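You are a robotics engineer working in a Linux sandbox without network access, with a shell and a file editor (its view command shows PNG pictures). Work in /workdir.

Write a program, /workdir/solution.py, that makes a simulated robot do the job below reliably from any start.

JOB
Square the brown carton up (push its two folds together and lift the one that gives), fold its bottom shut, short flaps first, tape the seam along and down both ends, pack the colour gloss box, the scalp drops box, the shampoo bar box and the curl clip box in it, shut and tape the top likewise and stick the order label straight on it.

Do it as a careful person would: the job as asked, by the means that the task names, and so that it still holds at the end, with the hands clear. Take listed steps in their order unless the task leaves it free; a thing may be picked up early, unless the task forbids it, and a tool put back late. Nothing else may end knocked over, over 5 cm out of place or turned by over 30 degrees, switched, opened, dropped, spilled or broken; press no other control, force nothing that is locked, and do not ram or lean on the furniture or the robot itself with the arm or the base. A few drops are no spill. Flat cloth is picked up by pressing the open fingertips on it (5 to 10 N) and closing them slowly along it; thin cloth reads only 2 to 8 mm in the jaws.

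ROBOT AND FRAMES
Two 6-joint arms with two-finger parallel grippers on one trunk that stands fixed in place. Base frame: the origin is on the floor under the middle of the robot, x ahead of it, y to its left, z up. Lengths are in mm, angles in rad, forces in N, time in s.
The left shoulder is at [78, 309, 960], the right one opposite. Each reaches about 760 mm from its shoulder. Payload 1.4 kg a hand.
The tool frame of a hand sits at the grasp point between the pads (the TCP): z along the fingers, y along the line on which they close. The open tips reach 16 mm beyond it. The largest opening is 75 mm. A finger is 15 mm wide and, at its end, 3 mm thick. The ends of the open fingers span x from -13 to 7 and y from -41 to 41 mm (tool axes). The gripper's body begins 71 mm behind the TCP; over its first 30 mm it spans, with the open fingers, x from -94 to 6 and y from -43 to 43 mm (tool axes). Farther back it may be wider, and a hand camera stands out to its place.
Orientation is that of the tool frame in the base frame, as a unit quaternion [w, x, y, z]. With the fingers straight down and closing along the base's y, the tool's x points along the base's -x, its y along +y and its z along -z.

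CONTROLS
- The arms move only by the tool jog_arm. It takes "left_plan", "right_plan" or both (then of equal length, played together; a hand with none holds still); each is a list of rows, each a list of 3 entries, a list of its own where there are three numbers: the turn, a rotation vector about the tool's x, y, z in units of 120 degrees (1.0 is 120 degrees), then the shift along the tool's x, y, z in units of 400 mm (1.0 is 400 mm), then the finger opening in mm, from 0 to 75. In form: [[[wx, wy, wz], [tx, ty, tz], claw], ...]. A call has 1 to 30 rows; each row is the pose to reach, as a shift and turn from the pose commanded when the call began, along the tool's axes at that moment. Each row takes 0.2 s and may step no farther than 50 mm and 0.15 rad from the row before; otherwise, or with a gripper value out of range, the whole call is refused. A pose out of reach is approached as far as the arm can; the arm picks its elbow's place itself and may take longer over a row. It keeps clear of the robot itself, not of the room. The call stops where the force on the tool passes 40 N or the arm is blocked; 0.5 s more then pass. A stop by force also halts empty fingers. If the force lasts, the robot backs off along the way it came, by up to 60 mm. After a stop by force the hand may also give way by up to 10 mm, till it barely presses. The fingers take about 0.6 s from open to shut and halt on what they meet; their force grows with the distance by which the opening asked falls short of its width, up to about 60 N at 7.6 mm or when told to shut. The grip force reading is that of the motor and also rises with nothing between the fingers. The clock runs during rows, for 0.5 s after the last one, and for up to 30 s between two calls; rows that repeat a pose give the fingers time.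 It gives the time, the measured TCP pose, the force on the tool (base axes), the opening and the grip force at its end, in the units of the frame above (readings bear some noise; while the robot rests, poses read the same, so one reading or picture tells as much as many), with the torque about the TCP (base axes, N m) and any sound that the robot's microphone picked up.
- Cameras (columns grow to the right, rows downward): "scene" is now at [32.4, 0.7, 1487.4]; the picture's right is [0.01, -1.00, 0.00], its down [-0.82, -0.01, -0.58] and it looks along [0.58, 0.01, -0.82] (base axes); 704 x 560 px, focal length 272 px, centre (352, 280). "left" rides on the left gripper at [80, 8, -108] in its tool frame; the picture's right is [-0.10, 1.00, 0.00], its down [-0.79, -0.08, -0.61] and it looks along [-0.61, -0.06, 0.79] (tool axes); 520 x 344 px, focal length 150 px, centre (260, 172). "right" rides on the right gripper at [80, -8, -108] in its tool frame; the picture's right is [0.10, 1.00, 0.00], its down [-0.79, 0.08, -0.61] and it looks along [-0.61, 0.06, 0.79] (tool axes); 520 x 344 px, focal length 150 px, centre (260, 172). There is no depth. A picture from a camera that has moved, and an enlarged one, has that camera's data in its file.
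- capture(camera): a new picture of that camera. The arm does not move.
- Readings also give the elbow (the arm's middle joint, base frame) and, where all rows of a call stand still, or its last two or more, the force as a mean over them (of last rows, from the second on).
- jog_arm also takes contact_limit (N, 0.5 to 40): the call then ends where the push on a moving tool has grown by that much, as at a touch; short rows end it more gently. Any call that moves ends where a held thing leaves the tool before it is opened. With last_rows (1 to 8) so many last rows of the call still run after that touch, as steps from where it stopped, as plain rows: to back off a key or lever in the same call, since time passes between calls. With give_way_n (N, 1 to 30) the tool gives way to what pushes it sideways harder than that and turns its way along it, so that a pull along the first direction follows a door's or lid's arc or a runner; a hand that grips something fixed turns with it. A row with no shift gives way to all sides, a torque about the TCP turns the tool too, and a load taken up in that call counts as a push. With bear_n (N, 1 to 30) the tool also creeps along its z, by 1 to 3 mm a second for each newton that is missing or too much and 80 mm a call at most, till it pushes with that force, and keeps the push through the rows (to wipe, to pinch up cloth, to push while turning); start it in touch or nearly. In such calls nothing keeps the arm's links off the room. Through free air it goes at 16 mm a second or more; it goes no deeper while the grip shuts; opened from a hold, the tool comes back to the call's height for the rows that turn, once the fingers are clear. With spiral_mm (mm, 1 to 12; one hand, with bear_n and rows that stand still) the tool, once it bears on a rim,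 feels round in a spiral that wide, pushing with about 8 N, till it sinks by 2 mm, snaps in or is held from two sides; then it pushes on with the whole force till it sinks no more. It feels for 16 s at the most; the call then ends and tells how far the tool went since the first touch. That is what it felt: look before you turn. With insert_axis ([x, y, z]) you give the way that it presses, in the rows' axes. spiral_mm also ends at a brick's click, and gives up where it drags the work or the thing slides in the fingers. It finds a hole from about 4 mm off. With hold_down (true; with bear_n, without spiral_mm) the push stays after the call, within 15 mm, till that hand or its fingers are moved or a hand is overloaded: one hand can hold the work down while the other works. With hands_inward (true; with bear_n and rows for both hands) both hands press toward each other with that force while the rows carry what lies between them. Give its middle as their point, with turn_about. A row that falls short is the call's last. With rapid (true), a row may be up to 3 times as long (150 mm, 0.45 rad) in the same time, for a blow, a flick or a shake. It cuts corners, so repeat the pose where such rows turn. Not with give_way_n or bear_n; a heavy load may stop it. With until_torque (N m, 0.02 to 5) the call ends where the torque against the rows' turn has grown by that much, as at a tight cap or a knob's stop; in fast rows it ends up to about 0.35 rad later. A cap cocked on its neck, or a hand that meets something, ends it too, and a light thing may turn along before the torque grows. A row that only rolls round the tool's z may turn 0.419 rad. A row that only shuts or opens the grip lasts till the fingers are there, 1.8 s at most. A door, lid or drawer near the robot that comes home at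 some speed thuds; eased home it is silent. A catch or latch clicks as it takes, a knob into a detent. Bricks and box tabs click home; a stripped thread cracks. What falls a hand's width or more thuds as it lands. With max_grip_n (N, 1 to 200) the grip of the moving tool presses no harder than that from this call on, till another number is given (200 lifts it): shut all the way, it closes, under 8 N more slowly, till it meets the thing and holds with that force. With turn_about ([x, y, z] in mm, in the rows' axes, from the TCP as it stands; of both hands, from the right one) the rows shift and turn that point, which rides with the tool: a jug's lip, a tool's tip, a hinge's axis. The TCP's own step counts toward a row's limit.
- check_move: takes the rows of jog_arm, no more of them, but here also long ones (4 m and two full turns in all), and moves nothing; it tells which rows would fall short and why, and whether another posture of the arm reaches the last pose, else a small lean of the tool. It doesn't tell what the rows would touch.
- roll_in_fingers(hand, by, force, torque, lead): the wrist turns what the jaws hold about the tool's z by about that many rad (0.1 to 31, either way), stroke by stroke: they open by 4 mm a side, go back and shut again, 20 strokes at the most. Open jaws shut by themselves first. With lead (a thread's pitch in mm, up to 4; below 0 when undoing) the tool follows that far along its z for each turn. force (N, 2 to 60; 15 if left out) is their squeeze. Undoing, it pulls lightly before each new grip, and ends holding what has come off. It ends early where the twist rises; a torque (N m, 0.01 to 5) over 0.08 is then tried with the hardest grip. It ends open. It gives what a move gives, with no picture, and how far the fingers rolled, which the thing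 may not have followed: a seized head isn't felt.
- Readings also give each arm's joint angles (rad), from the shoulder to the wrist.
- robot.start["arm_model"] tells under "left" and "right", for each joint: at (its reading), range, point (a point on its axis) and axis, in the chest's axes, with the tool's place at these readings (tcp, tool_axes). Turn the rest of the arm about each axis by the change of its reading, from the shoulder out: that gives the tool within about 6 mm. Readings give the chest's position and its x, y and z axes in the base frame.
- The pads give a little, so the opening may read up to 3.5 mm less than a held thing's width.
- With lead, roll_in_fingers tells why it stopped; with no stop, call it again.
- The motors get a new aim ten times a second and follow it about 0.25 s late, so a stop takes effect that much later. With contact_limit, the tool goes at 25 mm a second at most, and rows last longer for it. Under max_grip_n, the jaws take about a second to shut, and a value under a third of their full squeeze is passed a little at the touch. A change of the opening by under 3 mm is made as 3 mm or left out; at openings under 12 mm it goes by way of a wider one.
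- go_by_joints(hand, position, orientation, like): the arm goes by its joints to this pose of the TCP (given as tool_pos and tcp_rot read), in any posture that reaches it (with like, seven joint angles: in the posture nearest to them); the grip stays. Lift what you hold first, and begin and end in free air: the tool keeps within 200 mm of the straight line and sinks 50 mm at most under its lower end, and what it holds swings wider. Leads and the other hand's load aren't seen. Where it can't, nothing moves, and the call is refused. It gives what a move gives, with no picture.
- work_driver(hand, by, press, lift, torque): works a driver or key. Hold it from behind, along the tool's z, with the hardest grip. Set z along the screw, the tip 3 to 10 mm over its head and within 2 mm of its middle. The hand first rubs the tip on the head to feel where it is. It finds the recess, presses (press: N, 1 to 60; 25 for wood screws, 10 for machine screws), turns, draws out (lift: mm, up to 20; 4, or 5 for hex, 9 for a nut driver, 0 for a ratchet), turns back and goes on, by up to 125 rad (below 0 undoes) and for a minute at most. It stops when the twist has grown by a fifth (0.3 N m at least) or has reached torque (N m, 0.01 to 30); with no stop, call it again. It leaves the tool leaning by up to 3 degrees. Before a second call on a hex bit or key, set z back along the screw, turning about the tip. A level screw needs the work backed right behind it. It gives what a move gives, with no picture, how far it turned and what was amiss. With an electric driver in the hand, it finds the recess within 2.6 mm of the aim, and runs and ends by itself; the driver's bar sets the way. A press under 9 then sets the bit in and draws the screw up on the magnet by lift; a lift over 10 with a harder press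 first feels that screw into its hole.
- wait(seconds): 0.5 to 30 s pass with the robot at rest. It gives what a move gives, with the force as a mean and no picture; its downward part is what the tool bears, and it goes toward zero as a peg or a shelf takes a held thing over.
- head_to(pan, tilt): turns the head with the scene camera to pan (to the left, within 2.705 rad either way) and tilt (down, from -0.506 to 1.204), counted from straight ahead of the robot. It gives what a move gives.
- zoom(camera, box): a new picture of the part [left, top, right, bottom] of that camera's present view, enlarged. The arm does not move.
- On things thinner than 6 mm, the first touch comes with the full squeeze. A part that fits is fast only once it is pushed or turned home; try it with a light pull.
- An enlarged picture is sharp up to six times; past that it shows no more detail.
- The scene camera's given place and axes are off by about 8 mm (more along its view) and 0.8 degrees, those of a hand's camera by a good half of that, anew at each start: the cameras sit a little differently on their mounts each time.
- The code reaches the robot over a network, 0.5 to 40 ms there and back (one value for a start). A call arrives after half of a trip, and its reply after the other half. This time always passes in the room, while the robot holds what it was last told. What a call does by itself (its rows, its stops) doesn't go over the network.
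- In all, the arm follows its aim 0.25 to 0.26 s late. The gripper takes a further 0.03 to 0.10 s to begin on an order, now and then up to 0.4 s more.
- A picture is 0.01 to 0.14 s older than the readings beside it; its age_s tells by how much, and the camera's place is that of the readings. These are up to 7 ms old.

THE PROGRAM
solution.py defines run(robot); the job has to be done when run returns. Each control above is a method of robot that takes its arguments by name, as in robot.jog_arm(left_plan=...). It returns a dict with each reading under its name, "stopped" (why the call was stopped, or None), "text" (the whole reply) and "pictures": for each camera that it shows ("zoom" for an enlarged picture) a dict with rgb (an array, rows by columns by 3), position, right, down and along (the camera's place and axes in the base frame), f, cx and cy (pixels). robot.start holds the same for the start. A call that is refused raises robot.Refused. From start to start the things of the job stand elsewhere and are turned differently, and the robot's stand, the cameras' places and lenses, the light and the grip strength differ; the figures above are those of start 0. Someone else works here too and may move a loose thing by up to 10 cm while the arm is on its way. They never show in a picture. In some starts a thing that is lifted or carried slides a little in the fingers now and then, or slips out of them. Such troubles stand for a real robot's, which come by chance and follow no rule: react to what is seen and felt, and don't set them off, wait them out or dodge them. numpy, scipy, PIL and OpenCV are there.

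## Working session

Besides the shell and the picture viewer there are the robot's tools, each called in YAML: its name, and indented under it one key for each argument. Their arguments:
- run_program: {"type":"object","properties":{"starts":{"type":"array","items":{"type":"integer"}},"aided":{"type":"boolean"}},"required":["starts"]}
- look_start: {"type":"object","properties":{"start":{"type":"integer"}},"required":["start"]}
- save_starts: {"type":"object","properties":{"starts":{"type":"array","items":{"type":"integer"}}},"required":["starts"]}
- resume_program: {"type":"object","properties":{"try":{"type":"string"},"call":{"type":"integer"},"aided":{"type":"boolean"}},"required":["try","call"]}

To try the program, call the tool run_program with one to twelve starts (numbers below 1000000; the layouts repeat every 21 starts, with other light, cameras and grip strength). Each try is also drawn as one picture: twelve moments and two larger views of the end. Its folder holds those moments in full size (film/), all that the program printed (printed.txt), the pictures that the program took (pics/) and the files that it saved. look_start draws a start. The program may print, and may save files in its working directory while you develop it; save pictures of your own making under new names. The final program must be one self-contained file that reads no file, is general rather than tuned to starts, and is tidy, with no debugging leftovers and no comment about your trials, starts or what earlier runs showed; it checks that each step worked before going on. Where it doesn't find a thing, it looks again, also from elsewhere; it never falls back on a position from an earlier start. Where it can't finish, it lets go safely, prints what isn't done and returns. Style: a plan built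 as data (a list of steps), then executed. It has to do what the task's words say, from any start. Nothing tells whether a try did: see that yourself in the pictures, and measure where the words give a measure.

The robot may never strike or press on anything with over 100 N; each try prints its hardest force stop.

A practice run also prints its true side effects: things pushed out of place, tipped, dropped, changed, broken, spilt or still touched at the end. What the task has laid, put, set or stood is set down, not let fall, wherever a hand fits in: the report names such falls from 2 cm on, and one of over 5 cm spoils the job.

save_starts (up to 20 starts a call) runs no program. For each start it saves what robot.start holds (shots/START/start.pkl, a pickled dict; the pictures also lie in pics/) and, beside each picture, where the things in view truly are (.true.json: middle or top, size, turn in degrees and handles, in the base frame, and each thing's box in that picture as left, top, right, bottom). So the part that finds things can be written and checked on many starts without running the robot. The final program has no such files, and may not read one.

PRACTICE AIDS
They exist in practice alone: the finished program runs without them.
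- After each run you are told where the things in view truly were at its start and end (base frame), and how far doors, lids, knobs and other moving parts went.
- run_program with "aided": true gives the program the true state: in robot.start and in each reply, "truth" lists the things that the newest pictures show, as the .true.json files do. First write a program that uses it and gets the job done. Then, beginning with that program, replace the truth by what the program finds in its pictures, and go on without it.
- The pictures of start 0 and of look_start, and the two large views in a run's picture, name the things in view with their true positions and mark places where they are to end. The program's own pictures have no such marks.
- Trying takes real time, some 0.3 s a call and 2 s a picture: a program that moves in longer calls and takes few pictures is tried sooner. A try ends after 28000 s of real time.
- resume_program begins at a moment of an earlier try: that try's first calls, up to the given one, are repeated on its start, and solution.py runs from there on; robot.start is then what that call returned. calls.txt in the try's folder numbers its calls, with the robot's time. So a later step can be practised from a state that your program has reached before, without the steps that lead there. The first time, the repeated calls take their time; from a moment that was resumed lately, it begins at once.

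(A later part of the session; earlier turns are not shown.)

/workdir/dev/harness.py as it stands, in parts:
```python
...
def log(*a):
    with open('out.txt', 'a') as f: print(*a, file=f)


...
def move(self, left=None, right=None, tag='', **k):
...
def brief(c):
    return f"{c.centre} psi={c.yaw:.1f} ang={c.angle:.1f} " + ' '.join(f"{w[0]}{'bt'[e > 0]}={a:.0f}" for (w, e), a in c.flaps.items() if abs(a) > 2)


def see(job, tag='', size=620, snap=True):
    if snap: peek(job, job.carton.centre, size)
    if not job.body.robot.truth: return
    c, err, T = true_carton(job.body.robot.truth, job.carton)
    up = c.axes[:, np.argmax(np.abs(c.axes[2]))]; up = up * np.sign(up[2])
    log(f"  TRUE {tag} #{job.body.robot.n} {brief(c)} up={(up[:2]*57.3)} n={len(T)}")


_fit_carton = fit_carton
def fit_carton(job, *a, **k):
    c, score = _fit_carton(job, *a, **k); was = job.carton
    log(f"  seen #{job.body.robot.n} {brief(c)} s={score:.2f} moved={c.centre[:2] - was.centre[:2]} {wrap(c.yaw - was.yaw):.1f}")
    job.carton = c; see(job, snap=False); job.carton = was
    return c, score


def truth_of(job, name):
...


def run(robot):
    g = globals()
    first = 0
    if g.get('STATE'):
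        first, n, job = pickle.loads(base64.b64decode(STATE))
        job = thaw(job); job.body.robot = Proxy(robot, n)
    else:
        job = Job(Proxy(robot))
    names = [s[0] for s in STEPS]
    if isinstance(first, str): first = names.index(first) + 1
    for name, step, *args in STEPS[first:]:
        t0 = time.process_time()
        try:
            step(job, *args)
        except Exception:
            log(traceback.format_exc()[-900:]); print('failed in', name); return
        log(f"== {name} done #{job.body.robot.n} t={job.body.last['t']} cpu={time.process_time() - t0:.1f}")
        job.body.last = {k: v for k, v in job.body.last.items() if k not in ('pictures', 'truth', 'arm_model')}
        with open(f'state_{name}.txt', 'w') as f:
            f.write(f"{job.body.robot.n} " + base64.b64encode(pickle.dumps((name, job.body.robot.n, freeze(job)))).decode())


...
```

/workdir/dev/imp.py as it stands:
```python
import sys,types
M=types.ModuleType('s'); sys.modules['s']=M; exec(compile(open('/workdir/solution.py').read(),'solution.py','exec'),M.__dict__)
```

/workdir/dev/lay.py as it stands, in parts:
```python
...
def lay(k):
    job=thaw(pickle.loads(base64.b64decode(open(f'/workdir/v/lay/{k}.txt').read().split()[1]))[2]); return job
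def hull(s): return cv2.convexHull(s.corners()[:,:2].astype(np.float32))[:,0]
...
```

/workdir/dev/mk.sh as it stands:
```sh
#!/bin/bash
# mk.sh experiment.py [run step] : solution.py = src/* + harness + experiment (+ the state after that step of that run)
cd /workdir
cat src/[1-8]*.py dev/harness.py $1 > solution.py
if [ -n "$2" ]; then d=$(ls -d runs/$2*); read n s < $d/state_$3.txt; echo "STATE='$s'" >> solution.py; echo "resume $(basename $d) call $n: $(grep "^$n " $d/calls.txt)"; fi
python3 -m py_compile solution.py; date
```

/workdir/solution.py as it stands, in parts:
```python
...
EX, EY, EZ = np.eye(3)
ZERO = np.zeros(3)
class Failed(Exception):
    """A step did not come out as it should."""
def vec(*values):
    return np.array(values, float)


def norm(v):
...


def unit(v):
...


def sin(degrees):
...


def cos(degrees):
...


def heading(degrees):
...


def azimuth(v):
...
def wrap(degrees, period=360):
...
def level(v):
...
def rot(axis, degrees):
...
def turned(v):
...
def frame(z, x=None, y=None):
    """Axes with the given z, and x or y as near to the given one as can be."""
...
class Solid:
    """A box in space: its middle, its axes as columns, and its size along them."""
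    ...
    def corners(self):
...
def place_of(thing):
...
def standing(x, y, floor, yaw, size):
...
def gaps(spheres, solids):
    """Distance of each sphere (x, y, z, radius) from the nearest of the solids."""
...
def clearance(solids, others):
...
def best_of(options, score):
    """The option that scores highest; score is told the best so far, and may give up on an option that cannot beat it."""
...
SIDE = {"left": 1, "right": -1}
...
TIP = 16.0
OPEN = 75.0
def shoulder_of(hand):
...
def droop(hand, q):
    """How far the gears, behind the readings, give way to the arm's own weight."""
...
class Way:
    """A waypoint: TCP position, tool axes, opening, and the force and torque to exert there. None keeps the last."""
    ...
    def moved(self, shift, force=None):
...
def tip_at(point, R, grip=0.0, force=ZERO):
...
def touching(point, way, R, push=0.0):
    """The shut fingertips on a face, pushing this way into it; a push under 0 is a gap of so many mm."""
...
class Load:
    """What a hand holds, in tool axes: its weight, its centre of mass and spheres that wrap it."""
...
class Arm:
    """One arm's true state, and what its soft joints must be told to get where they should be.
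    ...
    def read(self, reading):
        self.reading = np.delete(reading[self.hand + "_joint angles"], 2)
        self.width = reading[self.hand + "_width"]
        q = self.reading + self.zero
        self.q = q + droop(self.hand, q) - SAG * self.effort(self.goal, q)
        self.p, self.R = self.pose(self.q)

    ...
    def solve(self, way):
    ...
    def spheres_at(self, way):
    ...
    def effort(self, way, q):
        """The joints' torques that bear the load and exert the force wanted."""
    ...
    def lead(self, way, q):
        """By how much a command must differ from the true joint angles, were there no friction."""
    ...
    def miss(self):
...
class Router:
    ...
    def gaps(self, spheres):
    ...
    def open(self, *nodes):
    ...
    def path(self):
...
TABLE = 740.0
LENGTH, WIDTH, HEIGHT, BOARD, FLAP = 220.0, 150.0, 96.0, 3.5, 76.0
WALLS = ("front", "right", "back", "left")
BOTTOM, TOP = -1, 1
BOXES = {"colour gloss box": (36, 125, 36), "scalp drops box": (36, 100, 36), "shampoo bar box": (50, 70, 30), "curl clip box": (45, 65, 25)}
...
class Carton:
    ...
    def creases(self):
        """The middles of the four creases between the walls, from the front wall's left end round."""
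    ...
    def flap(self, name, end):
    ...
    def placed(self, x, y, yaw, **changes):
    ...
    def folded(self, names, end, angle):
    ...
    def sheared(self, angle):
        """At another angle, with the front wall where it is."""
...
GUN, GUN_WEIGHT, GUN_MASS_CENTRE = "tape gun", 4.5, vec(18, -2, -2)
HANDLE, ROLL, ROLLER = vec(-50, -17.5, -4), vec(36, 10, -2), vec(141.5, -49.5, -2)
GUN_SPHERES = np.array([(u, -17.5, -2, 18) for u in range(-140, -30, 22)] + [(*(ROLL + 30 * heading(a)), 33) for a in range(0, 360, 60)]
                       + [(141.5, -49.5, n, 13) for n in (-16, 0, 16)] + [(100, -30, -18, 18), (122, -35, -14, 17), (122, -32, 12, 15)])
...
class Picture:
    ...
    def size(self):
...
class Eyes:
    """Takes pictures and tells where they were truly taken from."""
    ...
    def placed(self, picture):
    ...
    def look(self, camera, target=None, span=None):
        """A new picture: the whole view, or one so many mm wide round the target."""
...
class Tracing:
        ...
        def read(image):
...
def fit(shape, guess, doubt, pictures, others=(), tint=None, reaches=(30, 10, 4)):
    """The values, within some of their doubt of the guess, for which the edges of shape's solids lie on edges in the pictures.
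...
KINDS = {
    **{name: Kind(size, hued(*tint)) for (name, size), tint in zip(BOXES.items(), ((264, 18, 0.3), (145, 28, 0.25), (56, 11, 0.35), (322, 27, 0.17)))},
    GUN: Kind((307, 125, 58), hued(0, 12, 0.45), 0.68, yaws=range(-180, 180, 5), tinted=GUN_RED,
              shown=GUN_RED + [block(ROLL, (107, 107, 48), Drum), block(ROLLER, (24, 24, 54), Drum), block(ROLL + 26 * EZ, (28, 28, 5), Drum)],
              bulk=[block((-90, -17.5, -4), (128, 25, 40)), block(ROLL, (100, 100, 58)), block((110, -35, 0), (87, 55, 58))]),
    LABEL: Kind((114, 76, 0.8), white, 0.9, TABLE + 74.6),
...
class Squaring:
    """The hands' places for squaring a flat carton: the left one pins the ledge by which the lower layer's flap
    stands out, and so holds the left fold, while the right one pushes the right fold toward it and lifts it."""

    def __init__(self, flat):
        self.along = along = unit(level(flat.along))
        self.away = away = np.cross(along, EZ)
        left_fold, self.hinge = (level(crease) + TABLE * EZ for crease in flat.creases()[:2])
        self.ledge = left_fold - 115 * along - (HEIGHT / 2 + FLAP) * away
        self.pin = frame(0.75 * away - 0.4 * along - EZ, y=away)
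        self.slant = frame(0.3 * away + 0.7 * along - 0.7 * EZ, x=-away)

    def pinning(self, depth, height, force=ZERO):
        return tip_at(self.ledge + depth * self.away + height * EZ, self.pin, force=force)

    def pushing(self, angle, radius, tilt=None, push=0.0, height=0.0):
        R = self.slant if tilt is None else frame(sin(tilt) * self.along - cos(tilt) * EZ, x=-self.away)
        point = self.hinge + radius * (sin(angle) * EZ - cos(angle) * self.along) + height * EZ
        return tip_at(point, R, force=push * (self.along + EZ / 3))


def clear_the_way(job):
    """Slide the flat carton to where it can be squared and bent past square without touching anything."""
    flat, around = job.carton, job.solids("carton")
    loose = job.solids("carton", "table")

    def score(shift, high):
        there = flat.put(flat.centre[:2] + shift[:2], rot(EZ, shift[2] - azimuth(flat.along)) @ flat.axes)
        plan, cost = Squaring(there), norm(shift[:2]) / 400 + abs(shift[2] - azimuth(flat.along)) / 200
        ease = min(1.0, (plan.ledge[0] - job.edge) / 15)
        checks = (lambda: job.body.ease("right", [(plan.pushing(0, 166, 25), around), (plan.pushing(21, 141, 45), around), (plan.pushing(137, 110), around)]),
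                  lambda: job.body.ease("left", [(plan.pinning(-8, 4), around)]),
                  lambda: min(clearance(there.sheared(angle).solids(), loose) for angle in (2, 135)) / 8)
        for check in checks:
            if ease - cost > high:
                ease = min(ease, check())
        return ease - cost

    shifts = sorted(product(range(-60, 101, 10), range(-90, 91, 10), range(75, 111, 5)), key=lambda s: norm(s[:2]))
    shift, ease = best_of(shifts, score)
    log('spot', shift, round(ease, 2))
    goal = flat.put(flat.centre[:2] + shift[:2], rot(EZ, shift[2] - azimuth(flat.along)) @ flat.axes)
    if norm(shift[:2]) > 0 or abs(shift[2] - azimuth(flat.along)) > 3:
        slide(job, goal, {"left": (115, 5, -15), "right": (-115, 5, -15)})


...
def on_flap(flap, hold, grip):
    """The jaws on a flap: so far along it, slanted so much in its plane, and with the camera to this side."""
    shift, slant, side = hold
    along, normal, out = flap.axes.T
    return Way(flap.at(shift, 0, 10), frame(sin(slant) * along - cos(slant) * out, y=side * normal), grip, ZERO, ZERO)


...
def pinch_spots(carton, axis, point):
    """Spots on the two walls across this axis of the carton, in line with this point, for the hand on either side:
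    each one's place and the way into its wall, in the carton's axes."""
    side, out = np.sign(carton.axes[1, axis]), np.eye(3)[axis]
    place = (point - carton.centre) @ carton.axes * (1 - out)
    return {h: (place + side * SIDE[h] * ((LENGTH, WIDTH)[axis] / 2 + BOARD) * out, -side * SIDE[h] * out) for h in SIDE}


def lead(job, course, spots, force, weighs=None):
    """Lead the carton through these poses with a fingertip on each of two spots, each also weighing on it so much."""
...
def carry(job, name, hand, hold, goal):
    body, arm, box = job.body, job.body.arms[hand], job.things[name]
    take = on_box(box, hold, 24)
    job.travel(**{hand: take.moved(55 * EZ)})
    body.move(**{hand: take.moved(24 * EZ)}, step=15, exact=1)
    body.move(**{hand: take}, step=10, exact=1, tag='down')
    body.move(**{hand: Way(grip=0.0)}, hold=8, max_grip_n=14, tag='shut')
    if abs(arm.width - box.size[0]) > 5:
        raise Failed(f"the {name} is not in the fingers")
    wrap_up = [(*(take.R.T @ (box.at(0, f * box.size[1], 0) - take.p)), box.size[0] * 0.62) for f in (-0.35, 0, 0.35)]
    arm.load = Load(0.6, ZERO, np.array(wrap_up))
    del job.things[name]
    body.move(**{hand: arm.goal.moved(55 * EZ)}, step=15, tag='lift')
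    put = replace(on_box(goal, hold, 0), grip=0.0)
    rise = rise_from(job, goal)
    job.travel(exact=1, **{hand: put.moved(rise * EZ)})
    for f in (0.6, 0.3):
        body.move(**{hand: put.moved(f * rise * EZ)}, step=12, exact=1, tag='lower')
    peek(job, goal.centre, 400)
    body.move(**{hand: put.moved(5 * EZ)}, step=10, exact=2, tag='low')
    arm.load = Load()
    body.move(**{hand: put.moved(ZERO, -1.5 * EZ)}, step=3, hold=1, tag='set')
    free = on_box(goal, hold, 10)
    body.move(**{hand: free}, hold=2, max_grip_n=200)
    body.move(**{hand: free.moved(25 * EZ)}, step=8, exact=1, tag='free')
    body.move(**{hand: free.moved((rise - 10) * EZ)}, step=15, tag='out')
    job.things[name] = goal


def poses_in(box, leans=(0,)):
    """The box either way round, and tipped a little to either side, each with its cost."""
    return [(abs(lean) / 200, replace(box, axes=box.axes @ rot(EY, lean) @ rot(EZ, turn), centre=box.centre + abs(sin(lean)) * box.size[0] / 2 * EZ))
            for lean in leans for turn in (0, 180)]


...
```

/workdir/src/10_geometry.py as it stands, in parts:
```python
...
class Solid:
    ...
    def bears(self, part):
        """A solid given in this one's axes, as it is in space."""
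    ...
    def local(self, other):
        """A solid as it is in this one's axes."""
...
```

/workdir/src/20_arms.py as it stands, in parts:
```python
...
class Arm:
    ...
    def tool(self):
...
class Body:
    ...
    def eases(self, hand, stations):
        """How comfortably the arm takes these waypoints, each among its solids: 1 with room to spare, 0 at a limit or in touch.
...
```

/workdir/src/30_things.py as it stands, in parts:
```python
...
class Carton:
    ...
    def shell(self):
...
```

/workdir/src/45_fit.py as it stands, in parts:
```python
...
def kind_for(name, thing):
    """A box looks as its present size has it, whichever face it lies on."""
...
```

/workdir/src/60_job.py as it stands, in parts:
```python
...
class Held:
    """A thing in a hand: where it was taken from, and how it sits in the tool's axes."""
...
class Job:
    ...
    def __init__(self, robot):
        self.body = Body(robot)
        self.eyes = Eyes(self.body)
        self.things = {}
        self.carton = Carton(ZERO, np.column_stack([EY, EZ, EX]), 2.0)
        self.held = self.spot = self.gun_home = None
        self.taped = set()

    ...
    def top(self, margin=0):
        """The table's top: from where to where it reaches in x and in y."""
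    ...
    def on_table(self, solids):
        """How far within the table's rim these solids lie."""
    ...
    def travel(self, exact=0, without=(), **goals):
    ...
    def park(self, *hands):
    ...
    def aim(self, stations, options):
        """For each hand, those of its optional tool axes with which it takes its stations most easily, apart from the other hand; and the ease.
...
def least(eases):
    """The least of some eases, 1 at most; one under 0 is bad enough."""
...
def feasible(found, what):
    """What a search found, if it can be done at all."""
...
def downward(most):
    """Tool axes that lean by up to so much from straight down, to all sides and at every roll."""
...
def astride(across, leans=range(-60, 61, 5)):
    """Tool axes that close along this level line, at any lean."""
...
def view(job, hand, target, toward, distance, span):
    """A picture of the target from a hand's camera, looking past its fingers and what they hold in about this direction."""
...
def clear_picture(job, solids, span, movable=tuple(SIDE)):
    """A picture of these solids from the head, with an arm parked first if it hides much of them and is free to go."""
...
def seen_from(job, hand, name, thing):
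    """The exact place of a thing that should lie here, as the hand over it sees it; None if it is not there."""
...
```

```bash
cd /workdir && cat > src/64_carry.py <<'E'
# ---------------------------------------------------------------- taking, carrying and dragging

@dataclass(eq=False)
class Hold:
    """The tool's place and axes in a thing's own axes, the thing's width there, and by how much the jaws open wider."""
    p: np.ndarray
    R: np.ndarray
    width: float
    spare: float

    def on(self, thing, share=1.0):
        return Way(thing.at(*self.p), thing.axes @ self.R, min(self.width + share * self.spare, OPEN), ZERO, ZERO)


def on_handle(lean, side, back=0):
    return Hold(HANDLE - back * EX, frame(sin(lean) * EX - cos(lean) * EZ, y=side * EY), 22, 44)


def holds_of(name, size):
    """The ways to take a thing from above, each with its cost."""
    if name == GUN:
        return [(abs(lean) / 400 + back / 100, on_handle(lean, side, back)) for lean, side, back in product(range(-20, 41, 10), (1, -1), (0, 25))]
    holds = []
    for shift, lean, side in product((0, -0.15, 0.15, -0.3, 0.3), (0, -10, 10, -20, 20, -32, 32, -45, 45, -56, 56), (1, -1)):
        R = frame(rot(EX, lean) @ -EZ, y=side * EX)
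        holds.append((abs(shift) / 3 + abs(lean) / 600, Hold(vec(0, shift * size[1], size[2] / 2 - 17) - TIP * R[:, 2], R, size[0], 24)))
    return holds


def load_of(name, seat):
    if name == GUN:
        return Load(GUN_WEIGHT, seat.at(*GUN_MASS_CENTRE), np.array([(*seat.at(*sphere[:3]), sphere[3]) for sphere in GUN_SPHERES]))
    return Load(0.6, seat.centre, np.array([(*seat.at(0, f * seat.size[1], 0), 0.62 * seat.size[0]) for f in (-0.35, 0, 0.35)]))


def rise_from(job, thing):
    """How far a thing must rise to be clear of what is round it."""
    inside = norm(level(thing.centre - job.carton.centre)) < WIDTH / 2
    return job.carton.centre[2] + HEIGHT / 2 + FLAP + 14 - thing.corners()[:, 2].min() if inside else 55.0


def hold_eases(job, name, thing, hand, hold, share):
    """How easily a hand takes or leaves a thing at this place, with the jaws so far open."""
    way, solids = hold.on(thing, share), job.solids(name)
    yield from job.body.eases(hand, [(way.moved(f * rise_from(job, thing) * EZ), solids) for f in (0, 1, 0.3, 0.6)])
    yield gaps(job.body.arms[hand].spheres_at(way)[:6], job.solids(name, "table")).min() / 4 + 0.6


def best_carry(job, name, thing, goals, hands=tuple(SIDE), enough=np.inf):
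    """The hand, the hold and the goal, of these (cost, goal) pairs, with which the thing is most easily carried; and the ease."""
    picks = [(cost, hand, hold, least(hold_eases(job, name, thing, hand, hold, 1))) for hand in hands for cost, hold in holds_of(name, thing.size)]

    def checks(option):
        hand, hold, goal, ease = option
        yield ease
        yield from hold_eases(job, name, goal, hand, hold, 0.4)

    options = [(cost + more, (hand, hold, goal, ease)) for cost, hand, hold, ease in picks if ease > 0 for more, goal in goals]
    option, ease = best_of(options, checks, enough)
    return option and option[:3], ease


def either_way(box, leans=(0,)):
    """The box either way round, and tipped a little to either side, each with its cost."""
    return [(abs(lean) / 200, replace(box, axes=box.axes @ rot(EY, lean) @ rot(EZ, turn), centre=box.centre + abs(sin(lean)) * box.size[0] / 2 * EZ))
            for lean in leans for turn in (0, 180)]


def take(job, name, hand, hold):
    body, arm, known = job.body, job.body.arms[hand], job.things[name]
    job.travel(exact=1, **{hand: hold.on(known).moved(55 * EZ)})
    thing = seen_from(job, hand, name, known)
    if thing is None:
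        raise Failed(f"the {name} is no longer where it was")
    body.move(**{hand: hold.on(thing).moved(26 * EZ)}, step=15, exact=1)
    body.move(**{hand: hold.on(thing)}, step=10, exact=2, tag='down')
    if arm.miss()[0] > 8:
        raise Failed(f"the fingers do not get round the {name}")
    body.move(**{hand: Way(grip=0.0)}, hold=9, max_grip_n=200 if name == GUN else 14, tag='shut')
    if abs(arm.width - hold.width + 1) > 4:
        raise Failed(f"the {name} is not in the fingers")
    job.held = Held(name, hand, thing, arm.tool.local(thing))
    arm.load = load_of(name, job.held.seat)
    del job.things[name]
    body.move(**{hand: arm.goal.moved(60 * EZ)}, step=12, hold=1, tag='lift')
    check_held(job)


def check_held(job):
    if job.body.arms[job.held.hand].width < 3:
        raise Failed(f"the {job.held.name} has slipped out")


def reseat(job):
    """See how the thing now sits in the fingers: it may have slid or turned between them."""
    check_held(job)
    held, arm = job.held, job.body.arms[job.held.hand]
    kind = kind_for(held.name, held.seat)
    picture = job.eyes.look(held.hand)

    def seat(v):
        return Solid(v[:3], turned(v[3:]), ZERO).bears(held.seat)

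    v, score = fit(lambda v: [arm.tool.bears(seat(v)).bears(part) for part in kind.shown], np.zeros(6), (5, 1, 5, 0.01, 0.07, 0.01),
                   [picture], [], kind.tint, (16, 7, 3))
    log('   reseat', v[:3], np.degrees(v[3:]), round(score, 2)); seat_truth(job, seat(v))
    if score > 0.6:
        held.seat = seat(v)
        arm.load = load_of(held.name, held.seat)


def put(job, goal):
    body, held, rise = job.body, job.held, rise_from(job, goal)
    hand, arm = held.hand, job.body.arms[held.hand]
    job.travel(exact=1, **{hand: held.at(goal).moved(rise * EZ)})
    reseat(job)
    way = held.at(goal)
    for height in np.arange(rise, 30, -55):
        body.move(**{hand: way.moved(height * EZ)}, step=12, exact=1, tag='lower')
    body.move(**{hand: way.moved(6 * EZ)}, step=10, exact=2, tag='low')
    check_held(job)
    if arm.miss()[0] > 12:
        raise Failed(f"the {held.name} does not get down to its place")
    arm.load = Load()
    body.move(**{hand: way.moved(ZERO, -1.5 * EZ)}, step=3, hold=2, tag='set')
    free = replace(way, grip=min(arm.width + (40 if held.name == GUN else 12), OPEN))
    body.move(**{hand: free}, hold=2, max_grip_n=200)
    job.held, job.things[held.name] = None, goal
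    body.move(**{hand: free.moved(25 * EZ)}, step=8, exact=1, tag='free')
    body.move(**{hand: free.moved(rise * EZ)}, step=15)


def carry(job, name, hand, hold, goal):
    log('carry', name, hand, hold.p, hold.R[:, 2].round(2).tolist(), place_of(job.things[name]), '->', place_of(goal))
    take(job, name, hand, hold)
    put(job, goal)


def plan_drag(job, name, courses):
    among = job.solids(), job.solids(name)
    return job.aim(lambda h, R: [(tip_at(courses[h][k], R), among[k]) for k in (0, -1)], dict.fromkeys(courses, downward(48)))


def drag(job, name, courses):
    """Drag a thing over the table with a fingertip of one or both hands pressed on it, through each hand's points."""
    body, R = job.body, feasible(plan_drag(job, name, courses), f"drag the {name}")
    job.travel(**{h: tip_at(points[0] + 35 * EZ, R[h]) for h, points in courses.items()})
    body.move(**{h: tip_at(points[0] + 8 * EZ, R[h]) for h, points in courses.items()}, exact=2)
    body.move(**{h: tip_at(points[0], R[h], force=-6 * EZ) for h, points in courses.items()}, hold=1, tag='press')
    body.move(**{h: [tip_at(b, R[h], force=2.5 * unit(b - a + 1e-6) - 6 * EZ) for a, b in zip(points, points[1:])] for h, points in courses.items()},
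              step=6, hold=1, tag='slid')
    body.move(**{h: [tip_at(points[-1], R[h]), tip_at(points[-1] + 40 * EZ, R[h])] for h, points in courses.items()})


def grid(*ranges):
    return [vec(*values) for values in product(*(np.arange(*limits) for limits in ranges))]


def draw_near(job, name):
    """Drag a box that neither hand can take to where one can."""
    box, others = job.things[name], job.solids(name, "table")

    def checks(shift):
        yield job.on_table([box.moved(shift)]) / 15
        yield clearance([box.moved(f * shift) for f in (0.3, 0.6, 1)], others) / 8
        yield best_carry(job, name, box.moved(shift), [(0, box.moved(shift))], enough=1)[1]

    shifts = [far * heading(way) for far in (50, 80, 110, 140) for way in range(100, 261, 16)]
    shift = feasible(best_of([(norm(shift) / 400, shift) for shift in shifts], checks, 1), f"get at the {name}")
    points = [box.at(0, 0, box.size[2] / 2) + f * shift for f in (0, 1)]
    log('draw near', name, box.centre, shift)
    drag(job, name, {max(SIDE, key=lambda h: plan_drag(job, name, {h: points})[1]): points})
    job.things[name] = box.moved(shift)


def plan_aside(job, name):
    """The carry that takes a box to a free place left of the carton's work, within easy reach of the left hand; and its ease."""
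    (near, _), (_, left) = job.top()
    box, others, goals = job.things[name], job.solids(name, "table"), []
    for x, y, turn in grid((near + 40, 640, 25), (job.lane + 20, left - 20, 25), (-20, 21, 20)):
        out = vec(x, y, 0) - level(shoulder_of("left"))
        spot = standing(x, y, TABLE, azimuth(out) - 90 + turn, box.size)
        if job.on_table([spot]) > 10 and spot.corners()[:, 1].min() > job.lane and (room := clearance([spot], others)) > 26:
            cost = max(abs(norm(out) - 390) - 70, 0) / 300 + abs(turn) / 200 + min(room, 80) / 600 + (left - y) / 1500
            goals += [(cost, way) for _, way in either_way(spot)]
    return best_carry(job, name, box, goals, enough=0.9)


def set_aside(job, name):
    for _ in range(3):
        how, ease = plan_aside(job, name)
        if ease > 0.25:
            return carry(job, name, *how)
        draw_near(job, name)
        find(job, name)
    raise Failed(f"no way to set the {name} aside")


def make_room(job):
    """Choose where the carton is to be worked on, and set the boxes that lie in its way aside."""
    fixed = job.solids("carton", "table", *BOXES)
    wanted = vec(max(job.top()[0, 0] + 85, 420), -150)

    def checks(xy):
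        yield (gaps(np.array([(*xy, z, 0) for z in (760, 820, 900)]), fixed).min() - 140) / 30

    spots = grid((job.top()[0, 0] + 85, wanted[0] + 1, 5), (-250, -50, 10))
    job.spot = feasible(best_of([(norm(xy - wanted) / 300, xy) for xy in spots], checks), "stand the carton on the table")
    job.lane = max(job.spot[1] + 190, job.carton.creases()[0][1] + 100)
    log('spot', job.spot, 'lane', job.lane)
    for name in BOXES:
        find(job, name)
    while strays := [name for name in BOXES if job.things[name].corners()[:, 1].min() < job.lane - 12]:
        name = max(strays, key=lambda name: plan_aside(job, name)[1] - job.things[name].centre[0] / 5000)
        set_aside(job, name)
        find(job, name)


E
sed -i 's/self.held = self.spot = self.gun_home = None/self.held = self.spot = self.lane = self.gun_home = None/' src/60_job.py
cat > src/70_carton.py <<'E'
# ---------------------------------------------------------------- squaring and turning the carton

WORK_YAW = 105.0


class Squaring:
    """The hands' places for squaring a flat carton: the left one pins the ledge by which the lower layer's flap
    stands out, and so holds the left fold, while the right one pushes the right fold toward it and lifts it."""

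    def __init__(self, flat):
        self.along = along = unit(level(flat.along))
        self.away = away = np.cross(along, EZ)
        left_fold, self.hinge = (level(crease) + TABLE * EZ for crease in flat.creases()[:2])
        self.ledge = left_fold - 115 * along - (HEIGHT / 2 + FLAP) * away
        self.pin = frame(0.75 * away - 0.4 * along - EZ, y=away)
        self.slant = frame(0.3 * away + 0.7 * along - 0.7 * EZ, x=-away)

    def pinning(self, depth, height, force=ZERO):
        return tip_at(self.ledge + depth * self.away + height * EZ, self.pin, force=force)

    def pushing(self, angle, radius, tilt=None, push=0.0, height=0.0):
        R = self.slant if tilt is None else frame(sin(tilt) * self.along - cos(tilt) * EZ, x=-self.away)
        point = self.hinge + radius * (sin(angle) * EZ - cos(angle) * self.along) + height * EZ
        return tip_at(point, R, force=push * (self.along + EZ / 3))


def squaring_eases(job, flat):
    plan, around, loose = Squaring(flat), job.solids("carton"), job.solids("carton", "table")
    yield (plan.ledge[0] - job.top()[0, 0]) / 20
    yield from job.body.eases("right", [(way, around) for way in (plan.pushing(0, 166, 25), plan.pushing(21, 141, 45), plan.pushing(137, 110))])
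    yield from job.body.eases("left", [(plan.pinning(-8, 4), around)])
    yield from (clearance(flat.sheared(angle).solids(), loose) / 10 for angle in (2, 135))


def lay_ready(job):
    """Slide the flat carton to where it can be squared and bent past square without touching anything."""
    for _ in range(4):
        start = measure(job)
        if least(squaring_eases(job, start)) > 0.55:
            return
        options = [(norm(shift[:2]) / 400 + abs(yaw - start.yaw) / 200, start.placed(*start.centre[:2] + shift, yaw))
                   for shift in grid((-60, 121, 10), (-90, 121, 10)) for yaw in range(75, 111, 5)]
        goal, ease = best_of(options, lambda flat: squaring_eases(job, flat))
        log('lay', place_of(start), '->', place_of(goal), round(ease, 2))
        if ease < least(squaring_eases(job, start)) + 0.15:
            break
        course = [start.placed(*place_of(start) + f * (place_of(goal) - place_of(start))) for f in np.linspace(0, 1, 5)]
        drag(job, "carton", {hand: [there.shell.at(115 * side, 5, 0) for there in course] for hand, side in SIDE.items()})
        job.carton = goal
    feasible((None, least(squaring_eases(job, measure(job)))), "square the carton")


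def pin_ledge(job, plan):
    body = job.body
    body.move(plan.pinning(-8, 10), exact=1)
    body.move(plan.pinning(-8, 0, -2 * EZ), hold=2, tag='table')
    table = body.left.tip[2] - TABLE
    for depth in (-8, 1, 5, 8):
        body.move(plan.pinning(depth, table + 6), exact=3)
    body.move(plan.pinning(8, table + 3, 2 * plan.away - 12 * EZ), hold=2, tag='press')


def lying_guesses(carton):
    return [carton.sheared(angle) for angle in (2, 20, 40, 60, 80, 95)]


def square_up(job):
    """Open the carton and bend it past square, so that its creases spring back to square."""
    body = job.body
    if measure(job, *lying_guesses(job.carton), shear=8).angle < 12:
        lay_ready(job)
    start = job.carton
    if start.angle > 80:
        return
    plan = Squaring(start)
    arc = [(0, 142, 25, 2, -6), (6, 141, 25, 3), (13, 141, 32, 3), (21, 141, 45, 3),
           (30, 135, None, 3), (42, 125, None, 3), (60, 120, None, 1), (80, 120, None, 1), (100, 120, None, 1)]
    first = max((k for k, point in enumerate(arc) if point[0] < start.angle - 12), default=0)
    angle, _, tilt = arc[first][:3]
    job.travel(left=plan.pinning(-12, 35), right=plan.pushing(angle, 166 + 14 * (first > 0), tilt, height=35 * (first < 2)))
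    pin_ledge(job, plan)
    if first == 0:
        body.move(right=plan.pushing(0, 166, 25, height=10), exact=1)
        body.move(right=plan.pushing(0, 166, 25, height=-6), hold=2)
    body.move(right=plan.pushing(*arc[first]), step=4, hold=2, tag='touch')
    if first < 3:
        body.move(right=[plan.pushing(*point) for point in arc[first + 1:4]], step=3, turn=2, hold=1, tag='lift')
        job.carton = start.sheared(22)
        if measure(job, start, shear=6, movable=()).angle < 10:
            raise Failed("the fold does not lift")
    body.move(right=[plan.pushing(*point) for point in arc[max(first, 4):]], step=8, turn=3)
    body.move(right=[plan.pushing(120, 112), plan.pushing(137, 110)], step=8, hold=2, tag='over')
    job.carton = start.sheared(88)
    body.wait(7)
    body.move(right=[plan.pushing(angle, 110) for angle in (120, 100, 80, 60)], step=12)
    body.move([plan.pinning(8, 15), plan.pinning(-35, 30)], plan.pushing(60, 150), step=15)
    if measure(job, *lying_guesses(job.carton), shear=8).angle < 80:
        raise Failed("the carton does not stay square")


def on_flap(flap, hold, grip):
    """The jaws on a flap: so far along it, slanted so much in its plane, and with the camera to this side."""
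    shift, slant, side = hold
    along, normal, out = flap.axes.T
    return Way(flap.at(shift, 0, 10), frame(sin(slant) * along - cos(slant) * out, y=side * normal), grip, ZERO, ZERO)


def raising(start, x, y, yaw):
    """The poses through which the lying carton turns up, over its far edge, to stand at this place."""
    axis, twist, course = unit(level(start.along)), yaw - start.yaw, []
    for angle, share, lift in ((0, 0, 0), (12, 0.1, 10), (30, 0.4, 14), (55, 0.8, 14), (78, 1, 12), (90, 1, -3)):
        there = start.put(start.centre[:2] + share * (vec(x, y) - start.centre[:2]), rot(EZ, share * twist) @ rot(axis, angle) @ start.axes)
        course.append(replace(there, centre=there.centre + lift * EZ))
    return course


def stand_up(job):
    """Take the lying carton by the upper of its near flaps and turn it up, to stand on the flaps of its top."""
    body, start, key = job.body, measure(job, shear=3), ("back", BOTTOM)
    if start.axes[2, 2] < -0.9:
        return
    around, loose = job.solids("carton"), job.solids("carton", "table")
    options = []
    for dx, dy, yaw in product((0, 20, 40), (0, -40, 40, -80), (WORK_YAW, 95)):
        course = raising(start, *job.spot + (dx, dy), yaw)
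        room = min(clearance(there.solids(), loose) for there in course[2:]) / 12
        among = [(there.flap(*key), around + [s for s in there.solids() if norm(s.centre - there.flap(*key).centre) > 1]) for there in course]
        options += [((dx + abs(dy)) / 300 + (WORK_YAW - yaw) / 100 + (abs(shift) + abs(slant)) / 500, (hand, (shift, slant, side), course, room, among))
                    for hand, shift, slant, side in product(SIDE, (0, -25, 25, -50, 50), range(-60, 61, 5), (1, -1))]

    def checks(option):
        hand, hold, _, room, among = option
        yield room
        yield from body.eases(hand, [(on_flap(flap, hold, 50 if k in (0, 5) else 4), solids) for k, (flap, solids) in enumerate(among)])

    found = best_of(options, checks)
    hand, hold, course, _, _ = feasible(found, "stand the carton up")
    log('hold', hand, hold, place_of(course[-1]), round(found[1], 2))
    arm, grasp = body.arms[hand], on_flap(start.flap(*key), hold, 50)
    job.travel(**{hand: grasp.moved(-70 * grasp.R[:, 2])})
    body.move(**{hand: grasp}, step=15, exact=1)
    body.move(**{hand: Way(grip=0.0)}, hold=9, max_grip_n=25, tag='clamped')
    if not 1 < arm.width < 8:
        raise Failed("the flap is not in the fingers")
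    body.move(**{hand: [on_flap(there.flap(*key), hold, 0.0) for there in course[1:-1]]}, step=14, turn=5, tag='led')
    body.move(**{hand: on_flap(course[-1].flap(*key), hold, 0.0)}, step=8, turn=4, exact=1, tag='set')
    body.move(**{hand: Way(grip=50.0)}, hold=2, max_grip_n=200)
    body.move(**{hand: arm.goal.moved(-55 * arm.goal.R[:, 2])}, step=20)
    job.carton = course[-1].put(course[-1].centre)
    if measure(job, start, shear=3).axes[2, 2] > -0.9:
        raise Failed("the carton has fallen back")


def pinch_spots(carton, axis, point):
    """Spots on the two walls across this axis of the carton, in line with this point, for the hand on either side:
    each one's place and the way into its wall, in the carton's axes."""
    side, spots = np.sign(carton.axes[1, axis]), {}
    for hand in SIDE:
        wall = max(map(carton.wall, WALLS), key=lambda wall: -side * SIDE[hand] * wall.axes[:, 1] @ carton.axes[:, axis])
        inward = wall.axes[:, 1]
        spots[hand] = (point - ((point - wall.centre) @ inward + BOARD / 2) * inward - carton.centre) @ carton.axes, inward @ carton.axes
    return spots


@dataclass
class Lead:
    """The carton's way through some poses, led by a fingertip on each of two spots that push so hard and weigh on it so much."""
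    course: list
    spots: dict
    force: float
    weighs: tuple = (0.0,)

    def touch(self, hand, R, k, push):
        there, (place, way) = self.course[k], self.spots[hand]
        tip = touching(there.shell.at(*place), there.axes @ way, R, push)
        return replace(tip, force=tip.force - self.weighs[min(k, len(self.weighs) - 1)] * EZ) if push > 0 else tip

    def plan(self, job):
        """The tool axes for each hand, and the ease."""
        last, around = len(self.course) - 1, job.solids("carton")
        room = min(clearance(there.solids(), job.solids("carton", "table")) for there in self.course[last // 2:]) / 10
        if room < 0:
            return None, room
        marks = [(0, -25), (last, -25)] + [(k, 0) for k in {0, last // 3, 2 * last // 3, last}]
        among = [around + self.course[k].solids() for k, _ in marks]
        options = {h: [R for R in downward(72) if min(R[:, 2] @ there.axes @ way for there in self.course) > 0.25] for h, (_, way) in self.spots.items()}
        R, ease = job.aim(lambda h, axes: [(self.touch(h, axes, *mark), solids) for mark, solids in zip(marks, among)], options)
        return R, min(ease, room)

    def run(self, job):
        body, last, R = job.body, len(self.course) - 1, feasible(self.plan(job), "lead the carton")

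        def both(stations, push):
            return {h: [self.touch(h, R[h], k, push) for k in stations] for h in SIDE}

        job.travel(**{h: self.touch(h, R[h], 0, -25) for h in SIDE})
        body.move(**both([0], -7), exact=2, tag='near')
        body.move(**both([0], self.force), step=4, hold=1)
        for k in range(1, last + 1, 3):
            body.move(**both(range(k, min(k + 3, last + 1)), self.force), step=10, hold=1)
        body.move(**both([last], 0), step=4)
        body.move(**both([last], -25), step=8)
        job.carton = self.course[-1]


def shoving(start, xy, twist, axis):
    course = [start.placed(*start.centre[:2] + f * (xy - start.centre[:2]), start.yaw + f * twist)
              for f in np.linspace(0, 1, 4 + int(abs(twist) / 12))]
    return Lead(course, pinch_spots(start, axis, start.centre + 22 * EZ), 4 + len(start.goods) / 4)


def bring(job, xy, yaw, slack=20):
    """Slide and turn the carton to this place, a stroke at a time, each by a pair of walls that face the hands."""
    for _ in range(8):
        start = job.carton
        turn = (yaw - start.yaw + 100) % 360 - 100
        if abs(turn) < slack / 3 and norm(xy - start.centre[:2]) < slack:
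            return
        options = []
        for axis in (0, 1):
            line = azimuth(start.axes[:, axis]) % 180
            if abs(start.axes[2, axis]) < 0.1 and 25 < line < 155:
                twists = {float(np.clip(turn, min(limit - line, 0), max(180 - limit - line, 0))) for limit in (32, 42, 52, 62)}
                options += [(abs(turn - twist) / 100 + abs(line + twist / 2 - 90) / 1000, shoving(start, xy, twist, axis)) for twist in twists
                            if abs(twist) > 10 or twist == turn]
        feasible(best_of(options, lambda lead: [lead.plan(job)[1]], 0.6), "turn the carton").run(job)
        measure(job, shear=1)
    raise Failed("the carton does not get to its place")


def seam_way(carton):
    """Along the carton, toward the robot's left."""
    return unit(level(carton.along)) * np.sign(carton.along[1])


def nearest_yaw(carton, yaw):
    return carton.yaw + wrap(yaw - carton.yaw, 180)


def tipping(start):
    """The carton tips away from the robot onto its next face, held by its end walls near their upper far corner."""
    axis = seam_way(start)
    away = np.cross(axis, EZ)

    def extent(carton):
        spread = np.vstack([solid.corners() for solid in carton.solids()])
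        return (spread @ away).max(), spread[spread[:, 2] < TABLE + 1.5] @ away

    far, course = extent(start)[0], []
    for angle in (0, 6, 14, 24, 34, 45, 57, 70, 82, 90):
        there = start.put(start.centre[:2], rot(axis, angle) @ start.axes)
        out, feet = extent(there)
        shift = min(far - (feet.max() if angle < 90 else feet.min()), far + 100 - out)
        course.append(replace(there, centre=there.centre + shift * away))
    corner = max(start.wall("left").corners(), key=lambda point: point @ (away + EZ))
    return Lead(course, pinch_spots(start, 0, corner - 16 * (away + EZ)), 5, (0, 1.5, 1.5, 1.5, 1, 0.5))


def turn_upright(job):
    """Tip the carton over twice, each time from a place with room behind it."""
    for _ in range(4):
        start = measure(job)
        if start.axes[2, 2] > 0.9:
            return
        near = job.top()[0, 0] + 62
        places = [start.placed(x, job.spot[1] + dy, nearest_yaw(start, yaw)) for x, dy, yaw in product((max(near, 370), near), (0, -40, 40, -80), (90, 100))]
        options = [(0.1 + 0.01 * k, there) for k, there in enumerate(places)] + [(0, start)]
        there = feasible(best_of(options, lambda there: [tipping(there).plan(job)[1]], 0.6), "tip the carton over")
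        bring(job, there.centre[:2], there.yaw, 15)
        before = job.carton
        tipping(before).run(job)
        measure(job, before)
    raise Failed("the carton does not tip over")


E
cat > src/72_flaps.py <<'E'
# ---------------------------------------------------------------- folding flaps

def pressing(carton, key, angle, R, push, radius=63, aside=0):
    """The fingertips on a flap's outer face at this angle; a push under 0 is a gap of so many mm."""
    point = carton.on_flap(*key, angle, radius, 3 + max(-push, 0))
    normal = unit(point - carton.on_flap(*key, angle, radius, 100))
    return tip_at(point + aside * carton.wall(key[0]).axes[:, 0], R, force=max(push, 0) * np.clip(angle / 25, 0, 1) * normal)


def flap_angles(job, names, end, *guesses):
    """Measure these flaps, which may stand at any of these angles."""
    carton = job.carton
    shapes = [replace(carton, flaps={**carton.flaps, **{(name, end): angle for name, angle in zip(names, angles)}})
              for angles in product(guesses, repeat=len(names)) if guesses]
    carton = measure(job, *shapes, flaps=[(name, end) for name in WALLS], shear=2)
    return [carton.flaps[name, end] for name in names]


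def plan_pair(job, end, angles):
    """Which hand takes which of these flaps and with what tool axes; and the ease."""
    carton, plans = job.carton, []
    for names in (list(angles), list(angles)[::-1]):
        names = dict(zip(SIDE, names))
        if carton.wall(names["left"]).centre[1] > carton.wall(names["right"]).centre[1] - 90:
            stages = [{h: max(carton.flaps[name, end], min(stage, angles[name])) for h, name in names.items()} for stage in (0, 45, 90, 180)]
            among = [job.solids("carton") + replace(carton, flaps={**carton.flaps, **{(names[h], end): a for h, a in stage.items()}}).solids()
                     for stage in stages]
            R, ease = job.aim(lambda h, axes: [(pressing(carton, (names[h], end), stage[h], axes, 0 if k else -22), among[k]) for k, stage in enumerate(stages)],
                              dict.fromkeys(SIDE, downward(60)))
            plans.append(((names, R), ease))
    return max(plans, key=lambda plan: plan[1])


def fold_pair(job, end, angles, force, seconds):
    """Fold two facing flaps to these angles at once, one with each hand, so that their pushes balance; and hold them so long."""
    body, carton = job.body, job.carton
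    names, R = feasible(plan_pair(job, end, angles), "fold the flaps")

    def at(hand, stage, push, share=1.0):
        key = names[hand], end
        angle = max(carton.flaps[key], min(stage, share * angles[names[hand]]))
        return pressing(carton, key, angle, R[hand], push * min(1, (stage + 1) / (angle + 1)) if push > 0 else push)

    def both(stages, push):
        return {h: [at(h, stage, push) for stage in stages] for h in SIDE}

    job.travel(exact=1, **{h: at(h, 0, -22) for h in SIDE})
    body.move(**both([0], -9), exact=2, tag='near')
    for stages in ((0, 10, 20, 30), (45, 60), np.linspace(60, max(angles.values()), 6)[1:]):
        body.move(**both(stages, force), step=6, hold=1, tag='fold')
    body.wait(seconds)
    body.move(**{h: [at(h, 180, 0, share) for share in np.linspace(1, 0.45, 6)] for h in SIDE}, step=10)
    body.move(**{h: at(h, 180, -14, 0.4) for h in SIDE}, step=10)
    for name, angle in angles.items():
        job.carton = job.carton.folded([name], end, 0.6 * angle)


def fold_short(job, end):
    """A flap springs back by two fifths, so the short ones are bent well past shut: else the long ones would catch on their corners."""
    if end == BOTTOM:
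        measure(job, shear=2)
        bring(job, job.spot, nearest_yaw(job.carton, WORK_YAW), 30)
    for angle in (132, 138, 144):
        fold_pair(job, end, dict.fromkeys(SHORT, angle), 4.5, 6)
        if min(flap_angles(job, SHORT, end, 60, 85)) > 83:
            return
    raise Failed("the short flaps do not stay down")


def fold_long(job, end):
    measure(job, shear=2)
    fold_pair(job, end, dict.fromkeys(LONG, 90), 6, 6)
    if min(flap_angles(job, LONG, end, 15, 50)) < 38:
        raise Failed("the long flaps do not fold")


def on_seam(carton, along, above=0.0, aside=0.0):
    """A point on the upper end of the standing carton, so far from its middle toward the robot's left and away from it."""
    d = seam_way(carton)
    return carton.centre + along * d + aside * np.cross(d, EZ) + ((HEIGHT + BOARD) / 2 + above) * EZ


def hold_shut(job, end, force=14):
    """Press the long flaps down with the left hand's fingers astride the seam, and keep them so."""
    body, carton = job.body, job.carton
    shut = carton.folded(WALLS, end, 90)
    among = job.solids("carton") + shut.solids()
    R = feasible(job.aim(lambda _, axes: [(tip_at(on_seam(carton, 65, above), axes, 44), among) for above in (0, 60)],
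                         {"left": astride(np.cross(seam_way(carton), EZ))}), "hold the flaps")["left"]
    job.travel(exact=1, left=tip_at(on_seam(carton, 65, 62), R, 50))
    body.move(left=[tip_at(on_seam(carton, 65, above), R, grip, -share * force * EZ) for above, grip, share in ((38, 50, 0), (15, 44, 0.7), (1, 40, 1))],
              step=6, hold=2, tag='shut')
    job.carton = shut
    if body.left.tip[2] - on_seam(carton, 65)[2] > 12:
        raise Failed("the long flaps do not shut")
    measure(job, shear=1, movable=())


E
cat > src/74_tape.py <<'E'
# ---------------------------------------------------------------- taping

HALF = LENGTH / 2 + BOARD
WORKING_HOLD = on_handle(20, -1)
# The roller's way up the right end and over its edge: along the seam, above it, the handle's pitch, and the push along and down.
UP_THE_END = [(-HALF - 12, -8, 125, 6, -1), (-HALF - 9, 8, 110, 4, 0), (-HALF + 4, 12, 100, 2, 4)]


def gun_eases(job, gun):
    yield from hold_eases(job, GUN, gun, "right", WORKING_HOLD, 1)


def turn_gun_handy(job):
    """Lay the gun so that the right hand can take it the way that it works with it."""
    home, others = job.things[GUN], job.solids(GUN, "table", "carton")
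    work = np.array([(*job.spot, TABLE + 30, 0)])
    goals = []
    for dx, dy, yaw in grid((-210, 31, 30), (-120, 91, 30), (20, 71, 10)):
        gun = KINDS[GUN].at(home.centre[0] + dx, home.centre[1] + dy, yaw)
        parts = [gun.bears(part) for part in KINDS[GUN].bulk]
        if job.on_table(parts) > 0 and gaps(work, parts).min() > 215 and clearance(parts, others) > 25 and (ease := least(gun_eases(job, gun))) > 0.3:
            goals.append((norm((dx, dy)) / 600 + abs(yaw - home.yaw) / 300 + 1 - ease, gun))
    carry(job, GUN, *feasible(best_carry(job, GUN, home, goals, ["right"]), "turn the tape gun"))


def take_gun(job):
    gun = find(job, GUN)
    job.gun_home = job.gun_home or gun
    if least(gun_eases(job, gun)) < 0.3:
        turn_gun_handy(job)
        find(job, GUN)
    take(job, GUN, "right", WORKING_HOLD)


def return_gun(job):
    for _ in range(3):
        gun = find(job, GUN)
        if norm(gun.centre - job.gun_home.centre) < 15 and abs(wrap(gun.yaw - job.gun_home.yaw)) < 8:
            return
        carry(job, GUN, *feasible(best_carry(job, GUN, gun, [(0, job.gun_home)], ["right"]), "put the tape gun back"))
    raise Failed("the tape gun does not get back to its place")


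def rolling(job, along, above, pitch, ahead=0.0, down=0.0):
    """The gun with its roller so far along the seam and above it, its handle so steeply ahead, and pushing so hard ahead and down."""
    d = seam_way(job.carton)
    u, w = -cos(pitch) * d - sin(pitch) * EZ, cos(pitch) * EZ - sin(pitch) * d
    axes, roller, force = np.column_stack([u, w, np.cross(u, w)]), on_seam(job.carton, along, above), ahead * d - down * EZ
    way = job.held.at(Solid(roller - axes @ ROLLER, axes, ZERO), force)
    return replace(way, torque=np.cross(roller - way.p, force) / 1000)


def roll_on(job, points, **pace):
    job.body.move(right=[rolling(job, *point) for point in points], hold=1, **pace, tag='roll')
    check_held(job)
    if job.body.right.miss()[0] > 22:
        raise Failed("the tape gun is caught")


def tape(job, end):
    """Tape one end wall from below, over its edge and on along the seam, while the left hand holds the carton and its flaps."""
    body, carton = job.body, measure(job, flaps=[(name, end) for name in LONG], shear=1)
    wall = max((name for name in SHORT if (name, end) not in job.taped), key=lambda name: carton.wall(name).axes[:, 1] @ heading(WORK_YAW))
    bring(job, job.spot, WORK_YAW + 180 * (wall == "left"), 30)
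    take_gun(job)
    hold_shut(job, end)
    job.travel(right=rolling(job, -HALF - 45, -58, 125))
    reseat(job)
    body.move(right=rolling(job, -HALF - 22, -58, 125), step=10, exact=2, tag='near')
    roll_on(job, [(-HALF - 12, -58, 125, 6)] * 2, step=4)
    for point in UP_THE_END:
        roll_on(job, [point], step=3, turn=3)
    roll_on(job, [(-60, 12, 85, 1.5, 6), (-32, 12, 80, 1.5, 6)], step=6, turn=3)
    body.move(left=[body.left.goal.moved(ZERO, ZERO), body.left.goal.moved(45 * EZ, ZERO)], step=15)
    job.park("left")
    roll_on(job, [(40, 12, 70, 1.5, 6)], step=8)
    body.move(right=[rolling(job, 40, 12, 70), rolling(job, 40, 55, 70)], step=8)
    put(job, job.held.origin)
    if min(flap_angles(job, LONG, end, 55)) < 82:
        raise Failed("the tape does not hold the flaps")
    job.carton = job.carton.folded(WALLS, end, 90)
    view(job, "right", on_seam(job.carton, -HALF, -30), seam_way(job.carton) - 0.4 * EZ, 230, 220)
    job.taped.add((wall, end))


E
cat > src/76_pack.py <<'E'
# ---------------------------------------------------------------- packing

# Two stacks toward the right end leave room to bend the left flap well past shut: along the seam, aside, and on what.
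SLOTS = {"colour gloss box": (-28, 27, None), "scalp drops box": (-28, -27, None),
         "shampoo bar box": (-36, 28, "colour gloss box"), "curl clip box": (-10, -29, "scalp drops box")}


def slot(carton, name):
    along, aside, under = SLOTS[name]
    x, y, _ = on_seam(carton, along, 0, aside)
    return standing(x, y, TABLE + 2 * BOARD + 0.75 + (BOXES[under][2] if under else 0), azimuth(seam_way(carton)) - 90, BOXES[name])


def plan_packing(job, name):
    return best_carry(job, name, job.things[name], either_way(slot(job.carton, name), (0, -5, 5, -10, 10)))


def pack(job, name):
    measure(job)
    find(job, name)
    how, ease = plan_packing(job, name)
    if ease < 0.25:
        set_aside(job, name)
        find(job, name)
        how = feasible(plan_packing(job, name), f"pack the {name}")
    carry(job, name, *how)
    box = seen_from(job, how[0], name, slot(job.carton, name))
    del job.things[name]
    job.carton.goods[name] = job.carton.shell.local(box or slot(job.carton, name))


E
python3 - <<'E'
p='/workdir/dev/harness.py'; s=open(p).read()
s=s.replace('''def fit_carton(job, *a, **k):
    c, score = _fit_carton(job, *a, **k); was = job.carton
    log(f"  seen #{job.body.robot.n} {brief(c)} s={score:.2f} moved={c.centre[:2] - was.centre[:2]} {wrap(c.yaw - was.yaw):.1f}")
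    job.carton = c; see(job, snap=False); job.carton = was
    return c, score
''','''SCORES = []
def fit_carton(job, *a, **k):
    c, score = _fit_carton(job, *a, **k); SCORES.append(round(score, 2))
    return c, score


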